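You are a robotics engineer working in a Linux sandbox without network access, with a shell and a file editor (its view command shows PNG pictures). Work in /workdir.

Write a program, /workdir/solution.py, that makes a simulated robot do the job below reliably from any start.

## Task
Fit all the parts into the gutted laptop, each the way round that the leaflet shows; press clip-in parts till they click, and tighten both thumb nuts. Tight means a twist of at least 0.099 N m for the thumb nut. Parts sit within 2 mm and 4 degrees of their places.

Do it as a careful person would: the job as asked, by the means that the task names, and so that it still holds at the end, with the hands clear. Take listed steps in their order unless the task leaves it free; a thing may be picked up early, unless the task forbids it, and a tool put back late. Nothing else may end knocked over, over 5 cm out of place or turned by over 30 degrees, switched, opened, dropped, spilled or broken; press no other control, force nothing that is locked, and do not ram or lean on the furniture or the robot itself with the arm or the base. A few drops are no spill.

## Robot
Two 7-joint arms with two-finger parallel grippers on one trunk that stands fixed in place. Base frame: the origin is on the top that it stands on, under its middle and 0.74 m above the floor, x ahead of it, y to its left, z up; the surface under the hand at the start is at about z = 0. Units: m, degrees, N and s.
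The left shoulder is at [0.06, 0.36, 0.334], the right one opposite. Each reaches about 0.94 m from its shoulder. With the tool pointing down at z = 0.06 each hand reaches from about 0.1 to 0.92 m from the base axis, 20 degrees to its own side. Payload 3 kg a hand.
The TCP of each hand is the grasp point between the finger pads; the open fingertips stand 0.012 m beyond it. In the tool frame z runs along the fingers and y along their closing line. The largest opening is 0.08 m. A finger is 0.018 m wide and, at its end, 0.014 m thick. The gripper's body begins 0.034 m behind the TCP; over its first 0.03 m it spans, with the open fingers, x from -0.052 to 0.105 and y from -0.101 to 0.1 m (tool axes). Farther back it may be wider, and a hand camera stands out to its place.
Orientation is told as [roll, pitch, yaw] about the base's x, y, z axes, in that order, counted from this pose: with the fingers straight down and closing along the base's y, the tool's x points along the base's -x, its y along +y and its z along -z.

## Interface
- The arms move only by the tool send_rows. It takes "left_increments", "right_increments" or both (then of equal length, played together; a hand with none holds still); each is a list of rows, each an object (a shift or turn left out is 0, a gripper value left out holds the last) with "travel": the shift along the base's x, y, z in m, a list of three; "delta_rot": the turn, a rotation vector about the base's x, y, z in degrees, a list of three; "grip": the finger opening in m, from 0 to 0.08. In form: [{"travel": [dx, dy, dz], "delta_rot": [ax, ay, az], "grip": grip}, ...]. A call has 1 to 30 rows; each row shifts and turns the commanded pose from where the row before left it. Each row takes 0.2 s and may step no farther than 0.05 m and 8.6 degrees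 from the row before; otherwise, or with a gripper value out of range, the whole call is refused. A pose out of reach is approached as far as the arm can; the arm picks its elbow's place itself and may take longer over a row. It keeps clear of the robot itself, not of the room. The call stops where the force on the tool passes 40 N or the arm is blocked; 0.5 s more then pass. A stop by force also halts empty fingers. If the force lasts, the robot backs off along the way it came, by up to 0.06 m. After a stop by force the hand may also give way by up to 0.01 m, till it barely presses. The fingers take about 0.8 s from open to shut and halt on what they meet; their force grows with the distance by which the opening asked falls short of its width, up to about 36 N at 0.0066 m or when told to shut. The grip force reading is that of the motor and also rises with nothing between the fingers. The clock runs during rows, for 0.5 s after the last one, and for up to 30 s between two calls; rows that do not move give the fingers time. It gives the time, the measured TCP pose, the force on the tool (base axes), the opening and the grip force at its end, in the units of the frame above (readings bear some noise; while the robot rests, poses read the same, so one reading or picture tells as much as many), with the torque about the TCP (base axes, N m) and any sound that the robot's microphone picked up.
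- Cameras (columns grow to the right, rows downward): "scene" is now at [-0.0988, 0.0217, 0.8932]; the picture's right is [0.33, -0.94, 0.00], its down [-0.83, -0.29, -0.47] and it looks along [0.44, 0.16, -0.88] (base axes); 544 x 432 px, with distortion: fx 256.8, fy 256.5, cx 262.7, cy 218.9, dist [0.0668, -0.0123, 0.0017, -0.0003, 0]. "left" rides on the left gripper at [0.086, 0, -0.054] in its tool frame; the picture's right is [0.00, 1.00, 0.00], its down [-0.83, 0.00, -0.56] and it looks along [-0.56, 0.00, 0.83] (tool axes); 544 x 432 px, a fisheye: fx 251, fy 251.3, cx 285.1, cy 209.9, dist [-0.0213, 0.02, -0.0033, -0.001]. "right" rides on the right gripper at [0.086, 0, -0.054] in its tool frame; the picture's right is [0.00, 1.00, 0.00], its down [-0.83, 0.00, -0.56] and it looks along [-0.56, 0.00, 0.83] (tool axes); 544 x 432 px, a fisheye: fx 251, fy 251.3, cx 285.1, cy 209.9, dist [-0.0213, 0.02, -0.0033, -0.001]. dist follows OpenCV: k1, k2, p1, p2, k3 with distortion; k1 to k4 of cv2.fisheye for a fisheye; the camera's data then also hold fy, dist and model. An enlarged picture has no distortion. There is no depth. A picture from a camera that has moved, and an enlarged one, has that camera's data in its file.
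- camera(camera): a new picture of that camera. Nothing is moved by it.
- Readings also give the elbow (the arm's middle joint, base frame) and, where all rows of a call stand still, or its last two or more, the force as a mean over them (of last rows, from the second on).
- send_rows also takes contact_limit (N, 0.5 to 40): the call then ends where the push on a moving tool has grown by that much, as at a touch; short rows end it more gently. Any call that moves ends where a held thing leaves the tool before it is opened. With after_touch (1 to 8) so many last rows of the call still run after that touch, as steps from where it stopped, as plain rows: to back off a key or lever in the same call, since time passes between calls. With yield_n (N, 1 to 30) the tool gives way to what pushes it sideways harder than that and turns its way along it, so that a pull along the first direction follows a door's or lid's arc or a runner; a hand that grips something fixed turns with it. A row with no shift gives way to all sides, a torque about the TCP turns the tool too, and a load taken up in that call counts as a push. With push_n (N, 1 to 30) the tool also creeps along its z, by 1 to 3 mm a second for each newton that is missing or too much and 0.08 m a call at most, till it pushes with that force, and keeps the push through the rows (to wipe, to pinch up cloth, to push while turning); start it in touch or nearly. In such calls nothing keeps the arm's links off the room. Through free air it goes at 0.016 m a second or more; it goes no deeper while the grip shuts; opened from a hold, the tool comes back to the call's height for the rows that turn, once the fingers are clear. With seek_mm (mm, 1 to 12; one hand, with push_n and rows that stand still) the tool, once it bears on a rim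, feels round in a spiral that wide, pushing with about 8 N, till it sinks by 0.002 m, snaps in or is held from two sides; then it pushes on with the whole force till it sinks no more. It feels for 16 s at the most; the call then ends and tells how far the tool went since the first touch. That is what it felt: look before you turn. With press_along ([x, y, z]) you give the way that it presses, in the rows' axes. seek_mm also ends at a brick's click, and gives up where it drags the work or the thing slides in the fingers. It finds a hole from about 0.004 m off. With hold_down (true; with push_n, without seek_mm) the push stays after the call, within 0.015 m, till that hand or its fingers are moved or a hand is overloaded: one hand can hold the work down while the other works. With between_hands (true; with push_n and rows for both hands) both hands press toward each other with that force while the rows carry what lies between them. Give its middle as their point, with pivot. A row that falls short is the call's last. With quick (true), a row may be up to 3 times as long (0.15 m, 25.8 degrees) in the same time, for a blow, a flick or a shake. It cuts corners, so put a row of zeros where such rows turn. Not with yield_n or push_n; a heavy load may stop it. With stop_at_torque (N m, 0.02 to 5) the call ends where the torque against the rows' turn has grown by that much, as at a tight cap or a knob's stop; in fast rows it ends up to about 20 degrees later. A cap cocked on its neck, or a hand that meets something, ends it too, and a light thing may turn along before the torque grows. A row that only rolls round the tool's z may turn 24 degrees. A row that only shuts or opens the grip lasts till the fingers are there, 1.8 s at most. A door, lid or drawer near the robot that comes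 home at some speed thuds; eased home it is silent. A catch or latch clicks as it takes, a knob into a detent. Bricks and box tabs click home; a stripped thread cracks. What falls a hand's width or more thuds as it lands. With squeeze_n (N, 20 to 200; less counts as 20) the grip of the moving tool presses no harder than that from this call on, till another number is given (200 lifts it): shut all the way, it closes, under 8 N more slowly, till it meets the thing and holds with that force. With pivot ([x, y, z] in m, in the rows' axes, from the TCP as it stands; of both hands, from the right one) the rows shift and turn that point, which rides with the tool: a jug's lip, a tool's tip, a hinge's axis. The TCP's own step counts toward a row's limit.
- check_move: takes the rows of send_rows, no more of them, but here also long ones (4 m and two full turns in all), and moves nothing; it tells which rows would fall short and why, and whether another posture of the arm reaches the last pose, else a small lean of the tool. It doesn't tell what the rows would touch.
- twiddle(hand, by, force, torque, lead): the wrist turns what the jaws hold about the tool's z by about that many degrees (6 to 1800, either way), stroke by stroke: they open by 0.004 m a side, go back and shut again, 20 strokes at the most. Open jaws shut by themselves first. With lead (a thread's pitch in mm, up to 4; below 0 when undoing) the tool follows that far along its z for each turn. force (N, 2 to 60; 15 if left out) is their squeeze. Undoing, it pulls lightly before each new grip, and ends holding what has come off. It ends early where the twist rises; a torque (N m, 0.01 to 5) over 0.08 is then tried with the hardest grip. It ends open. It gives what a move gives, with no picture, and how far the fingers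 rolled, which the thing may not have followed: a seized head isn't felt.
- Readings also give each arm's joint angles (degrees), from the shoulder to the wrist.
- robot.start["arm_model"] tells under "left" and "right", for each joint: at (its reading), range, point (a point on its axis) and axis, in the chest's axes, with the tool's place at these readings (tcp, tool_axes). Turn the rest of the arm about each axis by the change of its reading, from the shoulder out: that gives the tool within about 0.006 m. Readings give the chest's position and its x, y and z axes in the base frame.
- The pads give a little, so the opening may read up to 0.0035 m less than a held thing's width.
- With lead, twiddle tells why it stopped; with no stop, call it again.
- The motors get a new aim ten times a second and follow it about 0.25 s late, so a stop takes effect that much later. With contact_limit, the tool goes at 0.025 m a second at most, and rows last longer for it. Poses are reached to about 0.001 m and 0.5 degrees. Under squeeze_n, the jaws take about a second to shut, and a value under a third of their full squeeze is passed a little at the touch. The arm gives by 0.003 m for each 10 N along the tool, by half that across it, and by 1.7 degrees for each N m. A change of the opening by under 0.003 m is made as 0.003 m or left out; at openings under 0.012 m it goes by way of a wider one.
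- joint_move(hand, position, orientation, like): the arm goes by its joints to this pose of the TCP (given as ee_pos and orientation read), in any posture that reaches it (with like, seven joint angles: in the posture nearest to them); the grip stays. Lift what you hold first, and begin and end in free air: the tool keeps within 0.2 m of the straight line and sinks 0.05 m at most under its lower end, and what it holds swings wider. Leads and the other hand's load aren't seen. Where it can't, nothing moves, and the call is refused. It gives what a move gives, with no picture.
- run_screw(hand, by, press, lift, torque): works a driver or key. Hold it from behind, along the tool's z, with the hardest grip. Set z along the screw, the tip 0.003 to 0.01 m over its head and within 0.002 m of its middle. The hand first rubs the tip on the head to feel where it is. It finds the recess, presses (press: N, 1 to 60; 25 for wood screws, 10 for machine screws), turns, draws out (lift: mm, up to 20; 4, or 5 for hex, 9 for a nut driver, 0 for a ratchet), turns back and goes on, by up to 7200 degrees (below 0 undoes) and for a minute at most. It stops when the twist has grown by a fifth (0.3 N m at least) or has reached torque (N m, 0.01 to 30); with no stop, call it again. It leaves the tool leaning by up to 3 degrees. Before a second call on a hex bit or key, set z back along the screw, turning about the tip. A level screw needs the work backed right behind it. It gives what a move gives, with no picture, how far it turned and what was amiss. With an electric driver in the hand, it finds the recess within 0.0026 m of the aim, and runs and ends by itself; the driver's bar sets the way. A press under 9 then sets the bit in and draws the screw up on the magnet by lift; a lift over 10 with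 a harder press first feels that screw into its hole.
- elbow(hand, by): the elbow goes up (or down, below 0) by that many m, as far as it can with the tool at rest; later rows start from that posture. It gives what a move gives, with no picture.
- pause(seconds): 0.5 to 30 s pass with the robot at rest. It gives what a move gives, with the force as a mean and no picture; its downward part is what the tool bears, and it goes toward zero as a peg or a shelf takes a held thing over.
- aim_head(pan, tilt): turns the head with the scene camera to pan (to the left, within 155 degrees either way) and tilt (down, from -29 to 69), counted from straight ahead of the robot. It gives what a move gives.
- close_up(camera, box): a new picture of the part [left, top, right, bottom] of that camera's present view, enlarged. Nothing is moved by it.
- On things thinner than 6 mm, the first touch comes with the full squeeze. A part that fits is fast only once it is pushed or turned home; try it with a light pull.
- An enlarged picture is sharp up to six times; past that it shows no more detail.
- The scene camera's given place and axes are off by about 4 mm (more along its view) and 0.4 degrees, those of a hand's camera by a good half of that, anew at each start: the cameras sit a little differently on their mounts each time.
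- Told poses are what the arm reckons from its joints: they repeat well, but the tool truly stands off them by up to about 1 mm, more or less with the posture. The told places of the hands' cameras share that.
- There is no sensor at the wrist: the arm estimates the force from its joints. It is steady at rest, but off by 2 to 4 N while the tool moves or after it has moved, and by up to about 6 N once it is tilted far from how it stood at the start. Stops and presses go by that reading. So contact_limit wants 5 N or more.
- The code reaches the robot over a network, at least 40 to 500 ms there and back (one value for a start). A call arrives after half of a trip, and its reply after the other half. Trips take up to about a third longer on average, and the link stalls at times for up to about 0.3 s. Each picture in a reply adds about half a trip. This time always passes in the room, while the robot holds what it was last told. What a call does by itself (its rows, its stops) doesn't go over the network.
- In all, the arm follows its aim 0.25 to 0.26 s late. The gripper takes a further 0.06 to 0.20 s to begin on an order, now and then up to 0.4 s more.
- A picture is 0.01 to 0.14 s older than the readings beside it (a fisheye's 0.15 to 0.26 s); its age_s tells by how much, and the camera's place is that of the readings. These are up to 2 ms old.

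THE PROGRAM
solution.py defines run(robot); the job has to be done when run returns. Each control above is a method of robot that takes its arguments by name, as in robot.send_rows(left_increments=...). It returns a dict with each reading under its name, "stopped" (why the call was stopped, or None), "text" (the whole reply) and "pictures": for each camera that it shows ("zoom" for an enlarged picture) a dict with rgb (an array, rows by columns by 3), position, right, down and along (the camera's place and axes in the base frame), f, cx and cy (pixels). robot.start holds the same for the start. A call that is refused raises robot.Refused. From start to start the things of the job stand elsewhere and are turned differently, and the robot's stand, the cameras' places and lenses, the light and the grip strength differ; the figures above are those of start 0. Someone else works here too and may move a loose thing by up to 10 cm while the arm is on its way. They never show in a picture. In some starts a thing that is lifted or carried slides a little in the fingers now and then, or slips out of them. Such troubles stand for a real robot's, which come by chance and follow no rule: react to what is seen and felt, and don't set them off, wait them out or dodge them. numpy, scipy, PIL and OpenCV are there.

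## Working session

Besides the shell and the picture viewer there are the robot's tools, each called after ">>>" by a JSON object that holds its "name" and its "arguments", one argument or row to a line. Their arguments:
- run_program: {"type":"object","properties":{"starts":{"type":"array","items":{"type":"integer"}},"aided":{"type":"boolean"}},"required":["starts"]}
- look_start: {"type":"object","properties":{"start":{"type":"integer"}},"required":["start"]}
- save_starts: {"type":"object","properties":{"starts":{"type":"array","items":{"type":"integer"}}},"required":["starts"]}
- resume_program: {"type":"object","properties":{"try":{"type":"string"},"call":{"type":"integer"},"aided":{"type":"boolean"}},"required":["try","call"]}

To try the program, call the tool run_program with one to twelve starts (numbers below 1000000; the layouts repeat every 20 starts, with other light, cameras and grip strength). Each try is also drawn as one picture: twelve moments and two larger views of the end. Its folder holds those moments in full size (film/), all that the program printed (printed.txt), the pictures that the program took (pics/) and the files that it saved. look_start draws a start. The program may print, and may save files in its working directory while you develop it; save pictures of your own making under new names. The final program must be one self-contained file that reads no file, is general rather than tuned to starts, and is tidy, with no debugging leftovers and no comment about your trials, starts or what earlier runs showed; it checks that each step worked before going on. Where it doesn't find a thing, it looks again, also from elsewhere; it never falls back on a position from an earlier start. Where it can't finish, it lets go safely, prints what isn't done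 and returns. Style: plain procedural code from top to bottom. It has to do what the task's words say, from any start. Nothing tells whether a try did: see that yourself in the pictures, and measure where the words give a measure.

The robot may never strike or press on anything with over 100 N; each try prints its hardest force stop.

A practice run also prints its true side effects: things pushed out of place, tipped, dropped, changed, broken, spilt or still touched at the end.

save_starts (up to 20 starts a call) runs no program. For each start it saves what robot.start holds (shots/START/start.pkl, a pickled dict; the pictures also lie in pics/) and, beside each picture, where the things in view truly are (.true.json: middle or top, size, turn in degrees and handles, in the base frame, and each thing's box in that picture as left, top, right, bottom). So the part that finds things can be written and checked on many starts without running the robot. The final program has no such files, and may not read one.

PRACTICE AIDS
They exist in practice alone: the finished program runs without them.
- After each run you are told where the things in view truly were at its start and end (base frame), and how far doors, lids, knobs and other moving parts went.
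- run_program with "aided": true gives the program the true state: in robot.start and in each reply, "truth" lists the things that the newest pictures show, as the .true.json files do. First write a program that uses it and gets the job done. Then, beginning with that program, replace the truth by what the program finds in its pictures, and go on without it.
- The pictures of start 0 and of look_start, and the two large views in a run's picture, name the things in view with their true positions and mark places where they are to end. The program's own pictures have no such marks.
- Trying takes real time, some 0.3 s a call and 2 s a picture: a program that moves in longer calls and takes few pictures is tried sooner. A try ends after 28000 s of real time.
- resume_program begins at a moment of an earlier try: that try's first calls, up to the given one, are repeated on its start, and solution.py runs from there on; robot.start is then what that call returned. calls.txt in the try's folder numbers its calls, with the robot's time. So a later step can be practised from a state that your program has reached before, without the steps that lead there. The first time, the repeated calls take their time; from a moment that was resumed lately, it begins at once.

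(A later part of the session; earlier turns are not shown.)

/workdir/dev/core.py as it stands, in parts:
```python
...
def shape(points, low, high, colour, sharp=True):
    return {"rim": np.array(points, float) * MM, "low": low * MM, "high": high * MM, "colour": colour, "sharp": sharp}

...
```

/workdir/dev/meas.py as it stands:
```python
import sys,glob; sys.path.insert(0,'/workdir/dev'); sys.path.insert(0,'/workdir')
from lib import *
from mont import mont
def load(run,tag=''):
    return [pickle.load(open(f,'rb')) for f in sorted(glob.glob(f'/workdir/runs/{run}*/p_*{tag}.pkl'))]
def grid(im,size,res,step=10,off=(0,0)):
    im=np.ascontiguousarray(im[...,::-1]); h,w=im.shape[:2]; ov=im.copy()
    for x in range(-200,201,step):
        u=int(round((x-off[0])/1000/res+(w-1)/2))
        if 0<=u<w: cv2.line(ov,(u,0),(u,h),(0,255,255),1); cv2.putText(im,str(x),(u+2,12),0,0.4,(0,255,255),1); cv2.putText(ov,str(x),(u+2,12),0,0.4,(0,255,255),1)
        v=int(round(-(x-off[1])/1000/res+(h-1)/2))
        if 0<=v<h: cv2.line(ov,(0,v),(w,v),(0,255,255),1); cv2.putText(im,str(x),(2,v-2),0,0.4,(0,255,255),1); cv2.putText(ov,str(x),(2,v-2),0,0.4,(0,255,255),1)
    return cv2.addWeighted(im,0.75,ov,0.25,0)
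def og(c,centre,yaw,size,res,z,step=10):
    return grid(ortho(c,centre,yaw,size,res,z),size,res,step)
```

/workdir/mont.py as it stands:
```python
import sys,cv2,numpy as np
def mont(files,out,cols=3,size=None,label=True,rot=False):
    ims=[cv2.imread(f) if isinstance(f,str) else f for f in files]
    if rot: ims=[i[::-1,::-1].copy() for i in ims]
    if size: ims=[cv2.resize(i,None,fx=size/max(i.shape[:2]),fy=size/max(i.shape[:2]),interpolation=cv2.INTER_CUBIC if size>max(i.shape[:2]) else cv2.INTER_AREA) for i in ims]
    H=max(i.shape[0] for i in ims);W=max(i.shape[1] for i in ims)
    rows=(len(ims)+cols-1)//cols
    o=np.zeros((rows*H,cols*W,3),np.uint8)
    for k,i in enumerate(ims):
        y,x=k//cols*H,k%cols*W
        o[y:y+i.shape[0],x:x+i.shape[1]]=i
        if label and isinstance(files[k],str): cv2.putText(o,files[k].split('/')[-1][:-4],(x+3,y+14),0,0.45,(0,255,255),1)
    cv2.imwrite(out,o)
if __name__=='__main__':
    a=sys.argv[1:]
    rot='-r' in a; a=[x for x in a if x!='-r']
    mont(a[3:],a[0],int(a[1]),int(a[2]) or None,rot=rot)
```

```bash
mkdir -p /workdir/src; cd /workdir/src; cat > 10_base.py <<'E'
"""Refit the gutted laptop: find each part with the hand cameras, set it in its place, press it home, tighten the nuts.

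A pose is a 4 x 4 matrix in metres. A model is a list of upright prisms, written in millimetres in the thing's own
frame. The laptop's frame has x to the right and y toward the hinges; each part has the same axes once it is fitted.
"""
import heapq
import itertools

import cv2
import numpy as np
from numpy.linalg import inv, norm
from scipy.optimize import least_squares
from scipy.spatial.transform import Rotation

MM = 0.001
DEGREE = np.pi / 180
HANDS = ("left", "right")


class Trouble(Exception):
    """A step did not work as it should."""


# ---------------------------------------------------------------- poses

def frame(position=(0, 0, 0), axes=np.eye(3)):
    pose = np.eye(4)
    pose[:3, :3], pose[:3, 3] = axes, position
    return pose


def turn(x=0.0, y=0.0, z=0.0):
    return Rotation.from_euler("xyz", [x, y, z], degrees=True).as_matrix()


def flat(x, y, z, yaw=0.0):
    return frame((x, y, z), turn(z=yaw))


def upright(x, y, z, yaw, lean=0.0):
    """The tool with its fingers down, leaning about its closing line."""
    return frame((x, y, z), turn(y=lean + 180, z=yaw))


def raised(pose, by):
    return frame((0, 0, by)) @ pose


def nudge(step):
    return frame(step[:3], Rotation.from_rotvec(step[3:]).as_matrix())


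def difference(pose):
    return np.r_[pose[:3, 3], Rotation.from_matrix(pose[:3, :3]).as_rotvec()]


def carry(pose, points):
    return np.asarray(points) @ pose[:3, :3].T + pose[:3, 3]


def heading(pose):
    """The yaw of a thing or of the tool, in degrees."""
    return np.degrees(np.arctan2(-pose[0, 1], pose[1, 1]))


def apart(a, b):
    return norm(a[:2, 3] - b[:2, 3])


def doubt(across, up, tilt, yaw):
    """The covariance of a pose, from millimetres and degrees."""
    return np.diag(np.r_[across * MM, across * MM, up * MM, tilt * DEGREE, tilt * DEGREE, yaw * DEGREE] ** 2)


E
cat > 20_models.py <<'E'
# ---------------------------------------------------------------- what the things look like

TABLE, PINK, FLOOR = (70, 115, 115), (220, 150, 165), (85, 88, 88)
DARK, GREY, STEEL, WHITE = (50, 53, 52), (110, 118, 116), (180, 190, 184), (225, 235, 222)
GREEN, BLUE, RED = (52, 115, 76), (50, 82, 115), (145, 60, 48)
YELLOW, GOLD, COPPER, BEIGE = (225, 197, 68), (190, 162, 62), (175, 116, 66), (188, 190, 153)


def prism(rim, low, high, colour, sharp=True):
    """The rim runs anticlockwise. Only sharp prisms have edges to measure by; the others just hide things."""
    return {"rim": np.array(rim, float) * MM, "low": low * MM, "high": high * MM, "colour": colour, "sharp": sharp}


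def block(x, y, wide, deep, low, high, colour, corner=0.0, sharp=True):
    rim = []
    for k, (sx, sy) in enumerate(((1, 1), (-1, 1), (-1, -1), (1, -1))):
        for a in np.radians(90 * k + np.linspace(0, 90, 4 if corner else 1)):
            rim.append((x + sx * (wide / 2 - corner) + corner * np.cos(a),
                        y + sy * (deep / 2 - corner) + corner * np.sin(a)))
    return prism(rim, low, high, colour, sharp)


def patch(left, right, front, back, level, colour):
    return block((left + right) / 2, (front + back) / 2, right - left, back - front, level, level, colour)


def disc(x, y, wide, low, high, colour, deep=None, sharp=True):
    a = np.linspace(0, 2 * np.pi, 20, endpoint=False)
    return prism(np.c_[x + wide / 2 * np.cos(a), y + (deep or wide) / 2 * np.sin(a)], low, high, colour, sharp)


def pipe_side(offset):
    a = np.radians(np.linspace(0, 90, 7))
    first = np.c_[-31 - (15 + offset) * np.sin(a), 15 - (15 + offset) * np.cos(a)]
    second = np.c_[-61 + (15 - offset) * np.cos(a), 31 + (15 - offset) * np.sin(a)]
    return np.vstack([(14, -offset), first, second, (-116, 46 - offset)])


BOARD_POSTS = ((-66, -14), (-66, 82), (130, -14), (130, 82), (32, 34))
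PINS = [(-66, 82, 18.5), (130, -14, 18.5), (-140, -6, 16.8), (-112, -6, 16.8), (-146, 31, 16.5), (-100, 77, 16.5),
        *((x, y, 16.5) for x in (-148, 148) for y in (-51, -89))]
BOSSES = [(x, y) for x in (-162, 0, 162) for y in (-106, 106)]
WALLS = ((0, -113.7, 328, 2.5), (-168.7, -65, 2.5, 88), (-168.7, 60, 2.5, 98), (168.7, -24, 2.5, 170),
         (168.7, 97, 2.5, 24), (0, 113.7, 55, 2.5), (-125, 113.7, 78, 2.5), (125, 113.7, 78, 2.5))
CARD_SOCKETS = ((38, 26, 65.5), (38, -24, 65.5), (89, 28, 19.9))
CHIPS = ((-96.5, 23.5, 7.4), (-96.5, 11.5, 7.4), (-96.5, -0.5, 7.4), (-28.9, 34.9, 14.7), (-13.5, 36.4, 9.6),
         (-38, -16, 8.5), (23.5, 0.4, 7.5), (53.8, 0.4, 7.7), (84, 0, 8.75))
MODELS = {
    "leaflet": [
        patch(-200, 200, 1, 9, 0, WHITE), patch(-215, 215, -12, -3, 0, TABLE), patch(208, 225, -3, 6, 0, TABLE)],
    "laptop": [
        block(0, 0, 339.5, 229.5, 0, 9.5, FLOOR, sharp=False),
        *(disc(x, y, 8.1, 13, 13, GOLD) for x, y in BOARD_POSTS),
        *(disc(x, -6, 7.3, 11.9, 11.9, GOLD) for x in (-140, -112)),
        *(disc(x, y, 3.6, 9.5, top - 2, FLOOR, sharp=False) for x, y, top in PINS),
        *(disc(x, y, 1.9, top, top, WHITE) for x, y, top in PINS),
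        *(disc(x, y, 6, 9.5, 16.2, DARK, sharp=False) for x, y in BOSSES),
        *(disc(x, y, 3.2, 16.3, 16.3, GOLD) for x, y in BOSSES),
        *(block(x, 105, 40, 12, 9.5, 16.8, STEEL, sharp=False) for x in (-57, 57)),
        *(block(x, 105, 36.6, 8.5, 18, 18, WHITE) for x in (-57, 57)),
        *(block(*wall, 9.5, 17.4, FLOOR, sharp=False) for wall in WALLS),
        *(block(*wall, 17.5, 17.5, STEEL) for wall in WALLS)],
    "main board": [
        block(0, 0, 208.15, 108.15, 0, 1.6, BLUE, 2), block(-19, 0, 21.7, 29.7, 1.6, 10.6, STEEL, 0.7),
        disc(-98, 48, 4.5, 1.61, 1.61, DARK), disc(98, -48, 4.5, 1.61, 1.61, DARK),
        block(-68, 16, 34, 34, 1.6, 4.9, BEIGE),
        *(disc(-68, y, 9.3, 1.6, 7.55, GOLD) for y in (46, -14)),
        *(disc(-68, y, 5, 7.55, 14.5, STEEL, sharp=False) for y in (46, -14)),
        *(disc(-68, y, 3, 17, 17, WHITE) for y in (46, -14)),
        *(block(x, y, wide, 23.6, 1.6, 4.9, DARK) for x, y, wide in CARD_SOCKETS),
        *(block(x, y - 10.7, wide, 2.2, 4.95, 4.95, GOLD) for x, y, wide in CARD_SOCKETS),
        block(-56, -40, 77.5, 15.9, 1.6, 4.9, DARK), block(-93.65, -40, 2.2, 15.9, 4.95, 4.95, GOLD),
        disc(89, -22, 16, 1.6, 4.9, DARK), disc(89, -22, 8.1, 4.95, 4.95, GOLD),
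        block(27, 50.5, 34.2, 5.2, 1.6, 2.9, WHITE),
        *(block(x, -50.6, 14.2, 5.2, 1.6, 2.9, WHITE) for x in (11, 37, 67)),
        *(block(x, y, wide, wide, 1.8, 1.8, DARK) for x, y, wide in CHIPS)],
    "processor": [
        block(0, 0, 37.7, 37.7, 0, 1.6, GREEN), block(0, 0, 18.1, 11.9, 1.6, 2.5, GREY),
        prism([(-18.1, -18.1), (-10, -18.1), (-18.1, -10)], 1.65, 1.65, YELLOW)],
    "solid state stick": [
        block(0, 0, 80.3, 22.1, 0, 1.65, DARK), block(9.1, 0, 47.6, 17.5, 1.65, 3.45, DARK, sharp=False),
        patch(-14, 32.2, -8.06, 8.06, 3.5, WHITE), patch(-40.1, -36, -10.2, 10.2, 1.66, GOLD)],
    "wifi card": [
        block(0, 0, 22.15, 30.2, 0, 1.68, RED, 1), block(0, 0, 18, 18, 1.68, 3.45, GREY, sharp=False),
        block(0, 0, 17.1, 17.1, 3.5, 3.5, WHITE), *(disc(x, 12, 2.7, 2.9, 2.9, GOLD) for x in (-5, 5)),
        patch(-9.06, -3.75, -14.9, -11.35, 1.69, GOLD), patch(-1.35, 9.5, -14.9, -11.35, 1.69, GOLD)],
    "ram module": [
        block(0, 0, 67.9, 30.2, 0, 1.64, GREEN, 1),
        *(block(16.07 * k, 2, 12.1, 18.1, 1.64, 3.27, DARK) for k in (-1.5, -0.5, 0.5, 1.5)),
        patch(-32.3, -10.2, -14.9, -11.35, 1.65, GOLD), patch(-6.8, 31.7, -14.9, -11.35, 1.65, GOLD)],
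    "coin cell": [disc(0, 0, 20.1, 0, 2.85, STEEL)],
    "cooling fan": [
        block(0, 0, 56.2, 56.2, 0, 9.85, DARK, 3), block(0, 0, 55.8, 55.8, 9.9, 9.9, STEEL, 3),
        disc(0, 0, 38.1, 9.91, 9.91, DARK), disc(0, 0, 15.1, 9.92, 9.92, STEEL),
        prism([(0, 27.2), (-6.75, 20.1), (6.75, 20.1)], 9.92, 9.92, RED),
        *(disc(s, s, 4.5, 9.91, 9.91, DARK) for s in (-23, 23))],
    "port board": [
        block(0, 0, 62.25, 28.15, 0, 1.56, GREEN, 2), block(-23.5, 0, 16.5, 14.5, 1.56, 9.3, STEEL),
        block(10.55, 0, 8.9, 18, 1.56, 7.8, WHITE), *(disc(x, 0, 4.4, 1.57, 1.57, DARK) for x in (-3, 25))],
    "heat sink": [
        block(0, 0, 30, 76, 10.7, 13.7, GREY, 4), *(disc(0, y, 5.9, 13.71, 13.71, DARK) for y in (-30, 30)),
        block(-86.8, 46.2, 57.8, 16.2, 0, 13.3, COPPER),
        prism(np.vstack([pipe_side(-5), pipe_side(5)[::-1]]), 13.8, 15.5, COPPER)],
    "thumb nut": [disc(0, 0, 16.2, 0, 8.5, GOLD), disc(0, 0, 6, 8.51, 8.51, DARK)],
    "hinge cover": [block(0, 0, 43.8, 15.65, 0, 10.2, GREY, 0.6)],
    "charging jack": [block(0, 0, 17.9, 13.8, 0, 10.7, YELLOW, 1), patch(-8.06, -1.94, -7.17, 7.17, 11.3, STEEL)],
    "hard disk": [
        block(0, 0, 78.1, 53.6, 0, 8.3, GREY), patch(-21.75, 34.25, -21, 21, 8.9, WHITE),
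        patch(-39, -32.7, -18, 18, 8.9, DARK)],
    "battery": [
        block(0, 0, 160, 55.6, 0, 8.4, DARK), patch(-64.3, 14.2, -22.1, -9, 8.9, WHITE),
        patch(54.1, 72.8, 19.9, 28.2, 8.9, WHITE)],
    "speaker": [
        block(0, 0, 24.1, 50.2, 0, 9, DARK, 3.5), disc(0, 0, 16.15, 9.5, 9.5, STEEL, 25.7),
        *(disc(0, y, 8.45, 9.55, 9.55, BLUE) for y in (-19, 19)),
        *(disc(0, y, 4.3, 9.56, 9.56, DARK) for y in (-19, 19))],
}
ALIKE_AFTER = {"coin cell": 30, "thumb nut": 30, "hinge cover": 180, "speaker": 180}


E
cat > 30_arms.py <<'E'
# ---------------------------------------------------------------- the arms and the room about them

now = {}        # the latest readings
arms = {}       # for each hand: its joints, its camera, what it holds
room = {}       # the table's edges, the leaflet's pose, the pictures of the whole table

TIP = 0.012             # the fingertips beyond the tool's point
CRUISE = 0.07           # the tool's height over all that lies on the table
OVER_ALL = 0.36         # the tool's height over the leaflet, too
HAND_BALLS = np.array([
    *((0, y, -0.066, 0.033) for y in (-0.07, -0.035, 0, 0.035, 0.07)), (0.087, 0, -0.06, 0.024),
    (0.06, 0, -0.08, 0.024), (-0.032, 0, -0.058, 0.022), (0, -0.03, 0, 0.014), (0, 0.03, 0, 0.014),
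    (0, 0, -0.12, 0.05), (0.03, 0, -0.125, 0.048), (0, 0, -0.18, 0.052), (0, 0, -0.25, 0.055)])


def learn_arms(start):
    chest = frame(start["chest position"], np.array(start["chest axes"]).T)
    for hand in HANDS:
        model = start["arm_model"][hand]
        axes = np.array(model["axis"]) @ chest[:3, :3].T
        tool = frame(model["tcp"], Rotation.from_matrix(np.array(model["tool_axes"]).T).as_matrix())
        arms[hand] = {"at": np.array(model["at"]), "range": np.array(model["range"]), "tool": chest @ tool,
                      "points": carry(chest, model["point"]), "axes": axes / norm(axes, axis=1)[:, None],
                      "lens": start["pictures"][hand], "mount": np.eye(4), "load": None, "parked": False}


def other(hand):
    return HANDS[hand == "left"]


def tool_pose(hand):
    return frame(now[hand + "_ee_pos"], turn(*now[hand + "_orientation"]) @ turn(y=180))


def posture(hand):
    return np.array(now[hand + "_joint angles"])


def chain(hand, joints):
    """A point on each joint, each joint's axis, and the tool's pose."""
    arm = arms[hand]
    turns = Rotation.from_rotvec(arm["axes"] * (joints - arm["at"])[:, None], degrees=True).as_matrix()
    axes, shift, points, ways = np.eye(3), np.zeros(3), np.empty((7, 3)), np.empty((7, 3))
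    for k, point in enumerate(arm["points"]):
        points[k], ways[k] = axes @ point + shift, axes @ arm["axes"][k]
        axes = axes @ turns[k]
        shift = points[k] - axes @ point
    return points, ways, frame(shift, axes) @ arm["tool"]


def solve(hand, pose, joints):
    """The joint angles near the given ones that reach the pose, with the last joint left as it is."""
    joints, (low, high) = np.array(joints, float), arms[hand]["range"].T
    for _ in range(20):
        points, ways, tool = chain(hand, joints)
        miss = np.r_[pose[:3, 3] - tool[:3, 3], 0.3 * difference(pose @ inv(tool))[3:]]
        if norm(miss) < 0.3 * MM:
            return joints if (joints > low + 2).all() and (joints < high - 2).all() and joints[3] > 30 else None
        slope = np.c_[np.cross(ways, tool[:3, 3] - points), 0.3 * ways].T[:, :6]
        step = np.degrees(np.linalg.solve(slope.T @ slope + (1e-5 + 0.02 * miss @ miss) * np.eye(6), slope.T @ miss))
        joints[:6] += step * min(1, 25 / np.abs(step).max())
    return None


def balls(hand, joints):
    """Balls (x, y, z, radius) that cover the arm: the foot and shoulder first, the hand and its load last."""
    (_, shoulder, upper, elbow, wrist, _, _), ways, tool = chain(hand, joints)
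    links = [(shoulder * (1, 1, 0.15), 0.085), (shoulder * (1, 1, 0.4), 0.07), (shoulder * (1, 1, 0.65), 0.075),
             *((shoulder + s * ways[1], 0.075) for s in (-0.055, 0.055)), ((shoulder + upper) / 2, 0.07),
             *((elbow + s * ways[3], 0.075) for s in (-0.045, 0.045)), (wrist - 0.3 * ways[4] * mirror(hand), 0.07),
             *((wrist - s * ways[4] * mirror(hand), 0.085) for s in (0.1, 0.2)),
             *((wrist + s * ways[5], 0.062) for s in (-0.06, 0.06))]
    own = HAND_BALLS if arms[hand]["load"] is None else np.vstack([HAND_BALLS, arms[hand]["load"]["balls"]])
    return np.vstack([[(*centre, radius) for centre, radius in links], np.c_[carry(tool, own[:, :3]), own[:, 3]]])


def mirror(hand):
    return np.sign(arms[hand]["axes"][0, 2])


def room_gap(points):
    """How far each point is from the walls, the head's pole and the leaflet."""
    x, y, z = points.T
    gap = np.minimum.reduce([room["back"] - x, room["left"] - y, y - room["right"],
                             np.hypot(x, y) - np.where(z < 0.03, 0.06, 0.035)])
    if "leaflet" not in room:
        return np.minimum(gap, np.maximum(z - 0.31, 0.35 - x))
    along, behind, _ = carry(inv(room["leaflet"]), points).T
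    beside, before = np.abs(along) - 0.21, np.maximum(0.42 * z - 0.907 * behind - 0.004, z - 0.3)
    return np.minimum(gap, np.hypot(np.maximum(beside, 0), np.maximum(before, 0)) + np.clip(np.maximum(beside, before), None, 0))


def between(some, others):
    return (norm(some[:, None, :3] - others[:, :3], axis=2) - some[:, None, 3] - others[:, 3]).min()


def clearance(hand, joints, beside):
    """The least gap between the arm and the room, its own foot, or the balls beside it."""
    own = balls(hand, joints)
    return min((room_gap(own[5:, :3]) - own[5:, 3]).min(), between(own[11:], own[:5]) - 0.02,
               between(own[5:], beside) - 0.02)


def postures(hand, pose):
    """The postures that reach the pose with room to spare, the plainest first."""
    x, y, _ = pose[:3, 3] - arms[hand]["points"][0]
    bearing, side, (low, high) = np.degrees(np.arctan2(y, x)), mirror(hand), arms[hand]["range"][6]
    foot = balls(other(hand), posture(other(hand)))[:5]
    if np.hypot(x, y) > 0.88 or (room_gap(carry(pose, HAND_BALLS[:, :3])) < HAND_BALLS[:, 3]).any():
        return
    for swing in (0, 25, -25) + (70, -70, 140, -140) * bool(np.hypot(x, y) < 0.34):
        roll = (side * (bearing - heading(pose) + swing) - low) % 360 + low
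        if low + 6 < roll < high - 6:
            out = swing / 140
            joints = solve(hand, pose, [side * (bearing + 10 * out), 10, -15 * side * out, 140 + 18 * abs(out),
                                        -147 * side * out, 30 - 38 * abs(out), roll])
            if joints is not None and clearance(hand, joints, foot) > 0:
                yield joints


def reachable(hand, pose):
    return next(postures(hand, pose), None) is not None


def leg(hand, start, end, beside, splits=3):
    """The postures that lead from one to another without sinking, swinging up or touching, or None."""
    first, middle, last = (chain(hand, joints)[2] for joints in (start, (start + end) / 2, end))
    sag = (first[2, 3] + last[2, 3]) / 2 - middle[2, 3]
    if splits and abs(sag) > (0.008 if min(first[2, 3], last[2, 3]) < 0.15 else 0.015):
        level = solve(hand, raised(middle, sag), (start + end) / 2)
        if level is not None:
            halves = leg(hand, start, level, beside, splits - 1), leg(hand, level, end, beside, splits - 1)
            return halves[0] + halves[1] if all(halves) else None
    least = min(0.0, clearance(hand, start, beside) - MM)
    for share in np.linspace(1, 0, int(np.abs(end - start).max() / 4) + 2)[:-1]:
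        joints = start + share * (end - start)
        sunk = chain(hand, joints)[2][2, 3] < min(first[2, 3], last[2, 3], CRUISE) - 0.012
        if sunk or clearance(hand, joints, beside) < least:
            return None
    return [end]


def route(hand, goal):
    """The shortest way found to a posture: straight, or by way of postures that are drawn in or raised."""
    start, foot = posture(hand), arms[hand]["points"][0]
    beside = balls(other(hand), posture(other(hand)))
    stops = [(start, 0), (goal, 0)]
    for tool in (chain(hand, start)[2], chain(hand, goal)[2]):
        x, y, _ = tool[:3, 3] - foot
        own = np.degrees(np.arctan2(y, x))
        for bearing, height, roll in itertools.product((own, own / 2), (max(tool[2, 3], CRUISE), OVER_ALL + 0.03),
                                                       (start[6], goal[6])):
            place = foot[:2] + 0.36 * np.array([np.cos(bearing * DEGREE), np.sin(bearing * DEGREE)])
            joints = solve(hand, upright(*place, height, bearing - mirror(hand) * roll),
                           [mirror(hand) * bearing, 10, 0, 140, 0, 30, roll])
            if joints is not None and clearance(hand, joints, beside) > 0:
                stops.append((joints, 20 + 400 * height))
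    queue, ways = [(0.0, 0, 0)], {}
    while queue:
        cost, to, since = heapq.heappop(queue)
        way = None if to in ways else leg(hand, stops[since][0], stops[to][0], beside) if to else []
        if way is not None:
            ways[to] = ways.get(since, []) + way
            if to == 1:
                return ways[to]
            for k, (joints, toll) in enumerate(stops):
                heapq.heappush(queue, (cost + toll + norm(joints - stops[to][0]), k, to))
    return None


# ---------------------------------------------------------------- moves

def send(robot, hand, rows, **options):
    now.update(robot.send_rows(**{hand + "_increments": rows}, **options))
    arms[hand]["parked"] = False
    return now["stopped"]


def rows_to(hand, pose, pace=0.03):
    tool = tool_pose(hand)
    shift, spin = pose[:3, 3] - tool[:3, 3], np.degrees(difference(pose @ inv(tool))[3:])
    count = min(28, int(max(norm(shift) / pace, norm(spin) / 7)) + 1)
    return [{"travel": (shift / count).tolist(), "delta_rot": (spin / count).tolist()}] * count


def glide(robot, hand, pose, pace=0.03, within=2 * MM):
    """Move the tool in a straight line through free air."""
    for _ in range(3):
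        if send(robot, hand, rows_to(hand, pose, pace) + [{}]):
            raise Trouble(f"the {hand} hand was stopped: {now['stopped']}")
        if norm(tool_pose(hand)[:3, 3] - pose[:3, 3]) < within:
            return
    if norm(tool_pose(hand)[:3, 3] - pose[:3, 3]) > 3 * MM:
        raise Trouble(f"the {hand} hand fell short of its aim")


def swing(robot, hand, pose, joints):
    angles = Rotation.from_matrix(pose[:3, :3] @ turn(y=180)).as_euler("xyz", degrees=True)
    try:
        now.update(robot.joint_move(hand=hand, position=pose[:3, 3].tolist(), orientation=angles.tolist(),
                                    like=joints.tolist()))
    except robot.Refused as refusal:
        raise Trouble(f"the {hand} arm could not swing over: {refusal}")
    arms[hand]["parked"] = False
    if now["stopped"]:
        raise Trouble(f"the {hand} arm was stopped: {now['stopped']}")


def travel(robot, hand, poses):
    """Go to the first of these poses to which there is a clear way."""
    if tool_pose(hand)[2, 3] < CRUISE - 5 * MM:
        glide(robot, hand, raised(tool_pose(hand), CRUISE - tool_pose(hand)[2, 3]))
    for pose in poses:
        for joints in postures(hand, pose):
            way = route(hand, joints)
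            if way:
                for stop in way[:-1]:
                    swing(robot, hand, chain(hand, stop)[2], stop)
                swing(robot, hand, pose, joints)
                return pose
    raise Trouble(f"the {hand} hand has no clear way to its aim")


def park(robot, hand):
    """Draw the arm in, up and to its own side."""
    if not arms[hand]["parked"]:
        x, y, _ = arms[hand]["points"][0]
        bearings = np.sign(y) * np.arange(70, -11, -10)
        travel(robot, hand, [upright(x + 0.33 * np.cos(b * DEGREE), y + 0.33 * np.sin(b * DEGREE), OVER_ALL + 0.04, b)
                             for b in bearings])
        arms[hand]["parked"] = True


def go(robot, hand, poses):
    park(robot, other(hand))
    return travel(robot, hand, poses)


E
cat > 40_pictures.py <<'E'
# ---------------------------------------------------------------- pictures

CAMERA = frame((0.086, 0, -0.054), np.array([(0, 1, 0), (-0.8276, 0, -0.5613), (-0.5613, 0, 0.8276)]).T)


def project(view, points):
    seen = carry(inv(view["pose"]), points)
    return view["f"] * seen[..., :2] / np.maximum(seen[..., 2:], 0.01) + view["centre"]


def sample(image, pixels, how=cv2.INTER_LINEAR, outside=0):
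    pixels = np.asarray(pixels, np.float32).reshape(len(pixels), -1, 2)
    return cv2.remap(image, pixels[..., 0], pixels[..., 1], how, borderValue=outside)


def as_view(picture):
    axes = Rotation.from_matrix(np.array([picture["right"], picture["down"], picture["along"]]).T).as_matrix()
    return {"pose": frame(picture["position"], axes), "f": picture["f"], "rgb": picture["rgb"].astype(np.float32),
            "centre": np.array([picture["cx"], picture["cy"]])}


def is_teal(rgb):
    red, green, blue = np.moveaxis(rgb, -1, 0)
    return (green > 1.15 * red + 2) & (blue > 1.1 * red) & (np.abs(green - blue) < 0.25 * green)


def picture_of(robot, hand, point, reach):
    """An enlarged view of what lies within reach of a point, with the hand's own parts marked as hidden."""
    arm, camera = arms[hand], tool_pose(hand) @ CAMERA
    lens, ray = arm["lens"], carry(inv(camera @ arm["mount"]), point)
    middle = lens["f"] * np.arctan2(norm(ray[:2]), ray[2]) * ray[:2] / (norm(ray[:2]) + 1e-9) + (lens["cx"], lens["cy"])
    half = np.clip(lens["f"] * np.arctan(reach / norm(ray)), 45, 150)
    middle = np.clip(middle, half, np.array(lens["rgb"].shape[1::-1]) - half)
    box = [int(edge) for edge in (*(middle - half), *(middle + half))]
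    view = as_view(robot.close_up(camera=hand, box=box)["pictures"]["zoom"])
    if "gain" not in arm:
        table = view["rgb"][is_teal(view["rgb"])]
        if len(table) < 2000:
            raise Trouble(f"the {hand} camera does not see the table")
        arm["gain"] = np.float32(TABLE / np.median(table, axis=0))
    view.update(told=view["pose"], pose=view["pose"] @ arm["mount"], point=np.array(point), reach=reach,
                rgb=cv2.GaussianBlur(view["rgb"] * arm["gain"], (0, 0), 0.8))
    view["hidden"] = np.zeros(view["rgb"].shape[:2], np.uint8)
    gap = now[hand + "_finger_gap"] / 2
    finger = [(x, gap + y, z) for x in (-0.011, 0.011) for y, z in ((-MM, TIP), (0.015, TIP), (-MM, -0.04), (0.036, -0.04))]
    body = list(itertools.product((-0.05, 0.035), (-0.11, 0.11), (-0.031, -0.06)))
    for corners in (np.array(finger), np.array(finger) * (1, -1, 1), np.array(body)):
        hide(view, carry(tool_pose(hand), corners))
    return view


def hide(view, corners):
    outline = cv2.convexHull(np.clip(project(view, corners), -9999, 9999).astype(np.int32))
    cv2.fillConvexPoly(view["hidden"], outline, 1)


def measure_room(robot):
    """Find the table's edges, and with them the walls, by the head's camera."""
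    x, y = np.meshgrid(np.arange(-0.4, 1.1, 0.004), np.arange(-1.4, 1.6, 0.004))
    table = np.zeros(x.shape, np.uint8)
    for pan, tilt in ((50, 58), (-45, 62), (0, 62)):
        now.update(robot.aim_head(pan=pan, tilt=tilt))
        picture = robot.camera(camera="scene")["pictures"]["scene"]
        view = as_view(picture)
        lens = np.array([[view["f"], 0, picture["cx"]], [0, picture["fy"], picture["cy"]], [0, 0, 1]])
        straight = cv2.undistort(cv2.blur(view["rgb"], (2, 2)), lens, np.array(picture["dist"]))
        table |= sample(np.uint8(is_teal(straight)), project(view, np.dstack([x, y, 0 * x])), cv2.INTER_NEAREST)
    table = cv2.morphologyEx(table, cv2.MORPH_OPEN, np.ones((9, 9), np.uint8))
    across, along = x[0, table.sum(0) > 60], y[table.sum(1) > 25, 0]
    if len(across) < 50 or len(along) < 50:
        raise Trouble("the table is not in sight")
    room.update(front=across.min(), back=across.max(), right=along.min(), left=along.max())


def in_sight(hand, pose, point):
    ray = np.linspace(carry(pose, CAMERA[:3, 3]), point, 12)[:-1]
    feet = np.vstack([balls(h, posture(h))[:3] for h in HANDS])
    return between(np.c_[ray, 0 * ray[:, 0]], feet) > 0 and ("leaflet" not in room or room_gap(ray).min() > 0)


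def overlook(robot, hand, point, height, turned=0):
    """Bring the camera over a point, with the tool at this height and the wrist turned about so much from plain."""
    x, y, _ = point - arms[hand]["points"][0]
    plain, options = np.degrees(np.arctan2(y, x)) + turned, []
    for slant, aside in itertools.product((10, 22, 34, 44), range(-180, 180, 30)):
        ahead = (height - CAMERA[2, 3]) * np.tan(slant * DEGREE) - CAMERA[0, 3]
        place = carry(flat(point[0], point[1], height, plain + aside), (-ahead, 0, 0))
        options.append((5 * slant + abs(aside), upright(*place, plain + aside)))
    return go(robot, hand, (pose for _, pose in sorted(options, key=lambda o: o[0]) if in_sight(hand, pose, point)))


def nearest_hands(point):
    return sorted(HANDS, key=lambda hand: norm(arms[hand]["points"][0, :2] - point[:2]))


def survey(robot, turned=0):
    """Take pictures of the whole table from above."""
    room["views"] = []
    across = np.linspace(room["left"] - 0.17, room["right"] + 0.17, 6)
    spots = [np.array((x, y, 0.0)) for y in across for x in (room["back"] - 0.19, room["front"] + 0.2)]
    feet = np.array([arms[hand]["points"][0, :2] for hand in HANDS])
    for hand in HANDS:
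        for spot in spots:
            if nearest_hands(spot)[0] == hand:
                spot[0] += 0.14 * (norm(feet - spot[:2], axis=1).min() < 0.15)
                try:
                    overlook(robot, hand, spot, OVER_ALL, turned)
                    room["views"].append(picture_of(robot, hand, spot, 0.27))
                except Trouble as trouble:
                    print("Part of the table is not seen:", trouble)


E
cat > 90_run.py <<'E'
# ---------------------------------------------------------------- the job

def get_ready(robot):
    now.update(robot.start)
    learn_arms(robot.start)
    measure_room(robot)
    for hand in HANDS:
        tool = tool_pose(hand)
        glide(robot, hand, frame((-0.02 * (tool[0, 3] > 0.4), 0, max(0, OVER_ALL - tool[2, 3]))) @ tool)
    survey(robot)


def run(robot):
    get_ready(robot)
E
cat > /workdir/build.sh <<'E'
cat /workdir/src/[0-9]*.py > /workdir/dev/main.py
E
sh /workdir/build.sh; cd /workdir; python - <<'E'
import sys,pickle,time; sys.path.insert(0,'dev')
import main as m
from main import *
from meas import load
class R:
    class Refused(Exception): pass
    def __init__(s,k): s.start=pickle.load(open(f'shots/{k}/start.pkl','rb')); s.P=load('014_start%d'%k); s.n=0
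    def aim_head(s,pan,tilt): s.pan=pan; return {}
    def camera(s,camera): return {'pictures':{'scene':s.P[{50:0,0:1,-45:2}[s.pan]]}}
    def joint_move(s,hand,position,orientation,like):
        s.n+=1; return {hand+'_ee_pos':position,hand+'_orientation':orientation,hand+'_joint angles':like,'stopped':None}
    def send_rows(s,**k):
        h='left' if 'left_increments' in k else 'right'; T=tool_pose(h)
        for r in k[h+'_increments']: T=frame(r.get('travel',[0,0,0]))@T
        q=solve(h,T,posture(h))
        return {h+'_ee_pos':T[:3,3],h+'_joint angles':q if q is not None else posture(h),'stopped':None}
m.picture_of=lambda r,h,p,reach: print('  ',h,np.round(p[:2],2),'tcp',np.round(tool_pose(h)[:2,3],2),round(heading(tool_pose(h))),np.round(posture(h)),r.n) if k in (0,9) else None
for k in range(10):
    r=R(k); t=time.time(); room.clear()
    try: get_ready(r)
    except Trouble as e: print('TROUBLE',e)
    print(k,{a:round(float(b),3) for a,b in room.items() if a!='views'},len(room['views']),r.n,round(time.time()-t,1))
E
```

```text
   left [0.54 0.76] tcp [0.55 0.77] 40 [-40.  15.  -0.  95.   0.  70.   0.] 3
   left [0.14 0.76] tcp [0.15 0.77] 78 [-78. -23.  -0. 138.   0.  65.   0.] 5
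   left [0.54 0.48] tcp [0.55 0.48] 14 [-14.  -8.   0. 124.   0.  64.   0.] 6
   left [0.28 0.48] tcp [0.3  0.48] 28 [-28. -56.  -0. 160.  -0.  76.   0.] 8
   left [0.54 0.2 ] tcp [0.55 0.19] -19 [ 19.  -6.   0. 122.   0.  65.   0.] 10
   left [0.14 0.2 ] tcp [0.15 0.18] -63 [ 63. -73.  -0. 166.  -0.  87.   0.] 12
   right [ 0.54 -0.09] tcp [ 0.55 -0.08] 30 [ 30.   1.  -0. 113.   0.  66.   0.] 15
   right [ 0.14 -0.09] tcp [ 0.15 -0.08] 73 [ 73. -48.  -0. 156.   0.  72.   0.] 17
   right [ 0.54 -0.37] tcp [ 0.55 -0.37] -1 [ -1. -11.   0. 127.   0.  64.   0.] 19
   right [ 0.28 -0.37] tcp [ 0.3  -0.37] -3 [ -3. -63.  -0. 163.   0.  80.   0.] 21
   right [ 0.54 -0.65] tcp [ 0.55 -0.66] -32 [-32.   3.  -0. 110.   0.  66.   0.] 23
   right [ 0.14 -0.65] tcp [ 0.15 -0.67] -74 [-74. -44.  -0. 153.   0.  70.   0.] 25
0 {'front': -0.056, 'back': 0.728, 'right': -0.824, 'left': 0.932} 12 25 0.6
1 {'front': -0.104, 'back': 0.664, 'right': -0.972, 'left': 0.772} 12 24 0.5
2 {'front': -0.06, 'back': 0.724, 'right': -0.928, 'left': 0.816} 12 24 0.4
3 {'front': -0.048, 'back': 0.732, 'right': -0.836, 'left': 0.932} 12 25 0.4
4 {'front': -0.052, 'back': 0.728, 'right': -0.976, 'left': 0.788} 12 28 0.5
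5 {'front': -0.052, 'back': 0.732, 'right': -0.828, 'left': 0.94} 12 27 0.4
6 {'front': -0.056, 'back': 0.712, 'right': -0.92, 'left': 0.82} 12 23 0.4
7 {'front': -0.052, 'back': 0.72, 'right': -0.724, 'left': 1.028} 12 24 0.5
8 {'front': -0.112, 'back': 0.664, 'right': -0.928, 'left': 0.82} 12 25 0.5
   left [0.53 0.95] tcp [0.54 0.95] -8 [-51.  49.   0.  40.  -0.  91. -59.] 7
   left [0.14 0.95] tcp [0.15 0.97] 82 [-82.  10.   0. 101.  -0.  69.   0.] 8
   left [0.53 0.67] tcp [0.54 0.68] 34 [-34.   4.   0. 109.  -0.  67.   0.] 9
   left [0.14 0.67] tcp [0.15 0.68] 75 [-75. -40.  -0. 151.  -0.  69.   0.] 11
   left [0.53 0.39] tcp [0.54 0.39] 4 [ -4. -12.  -0. 128.  -0.  64.   0.] 12
   left [0.28 0.39] tcp [0.3  0.39] 8 [ -8. -62.  -0. 163.  -0.  80.   0.] 14
   left [0.53 0.11] tcp [0.54 0.1 ] -28 [ 28.  -2.  -0. 116.  -0.  65.   0.] 16
   left [0.14 0.11] tcp [0.15 0.1 ] -72 [ 72. -53.  -0. 158.  -0.  74.   0.] 18
   right [ 0.53 -0.17] tcp [ 0.54 -0.17] 22 [ 22.  -6.   0. 121.  -0.  65.   0.] 21
   right [ 0.14 -0.17] tcp [ 0.15 -0.16] 66 [ 35. -73.  22. 163.  21.  89. -25.] 23
   right [ 0.53 -0.45] tcp [ 0.54 -0.46] -11 [-11. -11.   0. 126.  -0.  64.   0.] 25
   right [ 0.28 -0.45] tcp [ 0.3  -0.46] -23 [-23. -58.  -0. 161.  -0.  77.   0.] 27
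9 {'front': -0.056, 'back': 0.72, 'right': -0.624, 'left': 1.124} 12 27 0.7
```

```bash
cd /workdir; python - <<'E'
import re
p='src/30_arms.py'; s=open(p).read()
s=s.replace('''    gap = np.minimum.reduce([room["back"] - x, room["left"] - y, y - room["right"],
                             np.hypot''','''    gap = np.minimum.reduce([room["back"] - x, room["left"] - y, y - room["right"],
                             np.maximum(x - room["front"] + 0.14, z - 0.25), np.hypot''')
open(p,'w').write(s)
E
sh build.sh
cat > dev/wrap.py <<'E'
import sys,time,pickle,traceback
sys.path.insert(0,'/workdir/dev')
import numpy as np, cv2
import main as m
np.set_printoptions(suppress=True,linewidth=200)
LOG=open('log.txt','w',buffering=1); T0=time.time(); N=dict(pic=0,call=0)
def log(*a): print('%4d %5.0f'%(N['call'],time.time()-T0),*a,file=LOG)
def ps(p):
    e=m.Rotation.from_matrix(p[:3,:3]).as_euler('xyz',degrees=True); return '(%.2f %.2f %.2f | %.2f %.2f %.2f)'%(*(p[:3,3]*1e3),*e)
class Proxy:
    def __init__(s,r): s._r=r; s.start=r.start; s.Refused=r.Refused
    def __getattr__(s,name):
        f=getattr(s._r,name)
        def call(**k):
            N['call']+=1
            try: r=f(**k)
            except s.Refused as e: log(name,'REFUSED',e,k); raise
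            if name in('camera','close_up','aim_head','check_move'): return r
            h=k.get('hand') or ('left' if 'left_increments' in k else 'right')
            opt={a:b for a,b in k.items() if 'increments' not in a and a not in('hand','position','orientation','like')}
            dq=np.abs(np.array(k['like'])-r[h+'_joint angles']).max().round() if 'like' in k else ''
            extra=[l for l in r['text'].split('\n') if not l.startswith(('left_','right_','time_s','chest','head pan'))]
            log(name,h,opt or '',dq,'t',r['time_s'],r[h+'_ee_pos'],r[h+'_orientation'],'F',r[h+'_contact_force'],'gap',r[h+'_finger_gap'],'gf',r[h+'_gripper_force'],'STOP %s'%r['stopped'] if r['stopped'] else '',' / '.join(extra)[:400])
            return r
        return call
def pack(v):
    d={k:x for k,x in v.items() if k not in('rgb','hidden','maps')}
    d['jpg']=cv2.imencode('.jpg',np.clip(v['rgb'][...,::-1]*0.85,0,255).astype(np.uint8),[1,96,cv2.IMWRITE_JPEG_SAMPLING_FACTOR,cv2.IMWRITE_JPEG_SAMPLING_FACTOR_444])[1]; d['hid']=cv2.imencode('.png',v['hidden'])[1]; return d
_pic=m.picture_of
def pic(robot,hand,point,reach):
    v=_pic(robot,hand,point,reach); v['n']=N['pic']; N['pic']+=1; v['hand']=hand; v['tool']=m.tool_pose(hand)
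    pickle.dump(pack(v),open('v_%03d.pkl'%v['n'],'wb')); log('picture',v['n'],hand,np.round(point,3),reach); return v
m.picture_of=pic
E
cat > solution.py <<'E'
import sys; sys.path.insert(0,'/workdir/dev')
from wrap import *
def run(robot):
    m.get_ready(Proxy(robot))
    pickle.dump(({k:v for k,v in m.room.items() if k!='views'},m.arms,{k:v for k,v in m.now.items() if k!='pictures'}),open('state.pkl','wb'))
E
cat > dev/off.py <<'E'
import sys,glob,pickle,json,time; sys.path[:0]=['/workdir/dev','/workdir']
import main as m
from main import *
from mont import mont
np.set_printoptions(suppress=True,linewidth=200)
def unpack(d):
    d=dict(d); d['rgb']=cv2.imdecode(d.pop('jpg'),1)[...,::-1].astype(np.float32)/0.85; d['hidden']=cv2.imdecode(d.pop('hid'),0); return d
def rundir(run): return sorted(glob.glob(f'/workdir/runs/{run}'))[-1]
def views(run,ids=None):
    d=rundir(run); return [unpack(pickle.load(open(f,'rb'))) for f in (sorted(glob.glob(d+'/v_*.pkl')) if ids is None else [d+'/v_%03d.pkl'%i for i in ids])]
def bgr(v,mask=False):
    im=np.clip(v['rgb'][...,::-1],0,255).astype(np.uint8).copy()
    if mask: im[v['hidden']>0,2]=np.minimum(im[v['hidden']>0,2].astype(int)+50,255)
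    return im
def ps(p):
    e=Rotation.from_matrix(p[:3,:3]).as_euler('xyz',degrees=True); return '(%.2f %.2f %.2f | %.2f %.2f %.2f)'%(*(p[:3,3]*1e3),*e)
E
```

```text
(no output)
```

>>> {"name": "run_program", "arguments": {
  "starts": [0,9]
}}

```text
start 0: the program ran to its end; ended at 75 s after 45 calls; force stops 0; side effects: none; picture: runs/016_start0/film.png
truly, at the start (base frame, m): gutted laptop middle [0.338, 0.308, 0.009], turned -85.0 degrees; main board middle [0.189, 0.72, 0.018], turned 116.0 degrees; heat sink middle [0.376, 0.605, 0.009], turned -77.0 degrees; cooling fan middle [0.371, 0.789, 0.005], turned -166.0 degrees; port board middle [0.431, -0.2, 0.005], turned 54.0 degrees; laptop speaker middle [0.427, -0.115, 0.005], turned -104.0 degrees; laptop speaker middle [0.459, -0.012, 0.005], turned -17.0 degrees; processor middle [0.27, -0.03, 0.015], turned -93.0 degrees; ram module middle [0.267, 0.044, 0.016], turned -93.0 degrees; ram module middle [0.329, 0.041, 0.016], turned -93.0 degrees; solid state stick middle [0.327, -0.057, 0.016], turned -93.0 degrees; wifi card middle [0.267, -0.09, 0.016], turned -93.0 degrees; coin cell middle [0.319, -0.129, 0.016], turned -93.0 degrees; thumb nut middle [0.195, -0.165, 0.005], turned 28.0 degrees; charging jack middle [0.451, 0.104, 0.006], turned 8.0 degrees; hinge cover middle [0.127, 0.151, 0.005], turned -150.0 degrees
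truly, at the end (base frame, m): gutted laptop middle [0.338, 0.308, 0.009], turned -85.0 degrees; main board middle [0.189, 0.72, 0.018], turned 116.0 degrees; heat sink middle [0.376, 0.605, 0.009], turned -77.0 degrees; cooling fan middle [0.371, 0.789, 0.005], turned -166.0 degrees; port board middle [0.431, -0.2, 0.005], turned 54.0 degrees; laptop speaker middle [0.427, -0.115, 0.005], turned -104.0 degrees; laptop speaker middle [0.459, -0.012, 0.005], turned -17.0 degrees; processor middle [0.27, -0.03, 0.015], turned -93.0 degrees; ram module middle [0.267, 0.044, 0.016], turned -93.0 degrees; ram module middle [0.329, 0.041, 0.016], turned -93.0 degrees; solid state stick middle [0.327, -0.057, 0.016], turned -93.0 degrees; wifi card middle [0.267, -0.09, 0.016], turned -93.0 degrees; coin cell middle [0.319, -0.129, 0.016], turned -93.0 degrees; thumb nut middle [0.185, -0.056, 0.005], turned -23.0 degrees; charging jack middle [0.451, 0.104, 0.006], turned 8.0 degrees; hinge cover middle [0.127, 0.151, 0.005], turned -150.0 degrees

start 9: the program ran to its end; ended at 72 s after 47 calls; force stops 0; side effects: none; picture: runs/016_start9/film.png
truly, at the start (base frame, m): gutted laptop middle [0.318, 0.51, 0.009], turned -89.0 degrees; main board middle [0.148, 0.834, 0.016], turned -16.0 degrees; heat sink middle [0.41, 0.814, 0.009], turned -100.0 degrees; cooling fan middle [0.227, 0.99, 0.005], turned -127.0 degrees; port board middle [0.524, 0.023, 0.005], turned -128.0 degrees; laptop speaker middle [0.489, 0.323, 0.005], turned -77.0 degrees; laptop speaker middle [0.367, -0.024, 0.005], turned 92.0 degrees; processor middle [0.228, 0.169, 0.015], turned -95.0 degrees; ram module middle [0.229, 0.243, 0.016], turned -95.0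 degrees; ram module middle [0.29, 0.238, 0.016], turned -95.0 degrees; solid state stick middle [0.284, 0.14, 0.016], turned -95.0 degrees; wifi card middle [0.223, 0.109, 0.016], turned -95.0 degrees; coin cell middle [0.274, 0.069, 0.016], turned -95.0 degrees; thumb nut middle [0.083, 0.496, 0.005], turned 141.0 degrees; thumb nut middle [0.443, 0.152, 0.005], turned 83.0 degrees; charging jack middle [0.439, 0.212, 0.006], turned -140.0 degrees
truly, at the end (base frame, m): gutted laptop middle [0.318, 0.51, 0.009], turned -89.0 degrees; main board middle [0.148, 0.834, 0.016], turned -16.0 degrees; heat sink middle [0.41, 0.814, 0.009], turned -100.0 degrees; cooling fan middle [0.227, 0.99, 0.005], turned -127.0 degrees; port board middle [0.524, 0.023, 0.005], turned -128.0 degrees; laptop speaker middle [0.489, 0.323, 0.005], turned -77.0 degrees; laptop speaker middle [0.367, -0.024, 0.005], turned 92.0 degrees; processor middle [0.228, 0.169, 0.015], turned -95.0 degrees; ram module middle [0.229, 0.243, 0.016], turned -95.0 degrees; ram module middle [0.29, 0.238, 0.016], turned -95.0 degrees; solid state stick middle [0.284, 0.14, 0.016], turned -95.0 degrees; wifi card middle [0.223, 0.109, 0.016], turned -95.0 degrees; coin cell middle [0.274, 0.069, 0.016], turned -95.0 degrees; thumb nut middle [0.083, 0.496, 0.005], turned 141.0 degrees; thumb nut middle [0.443, 0.152, 0.005], turned 83.0 degrees; charging jack middle [0.439, 0.212, 0.006], turned -140.0 degrees
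```

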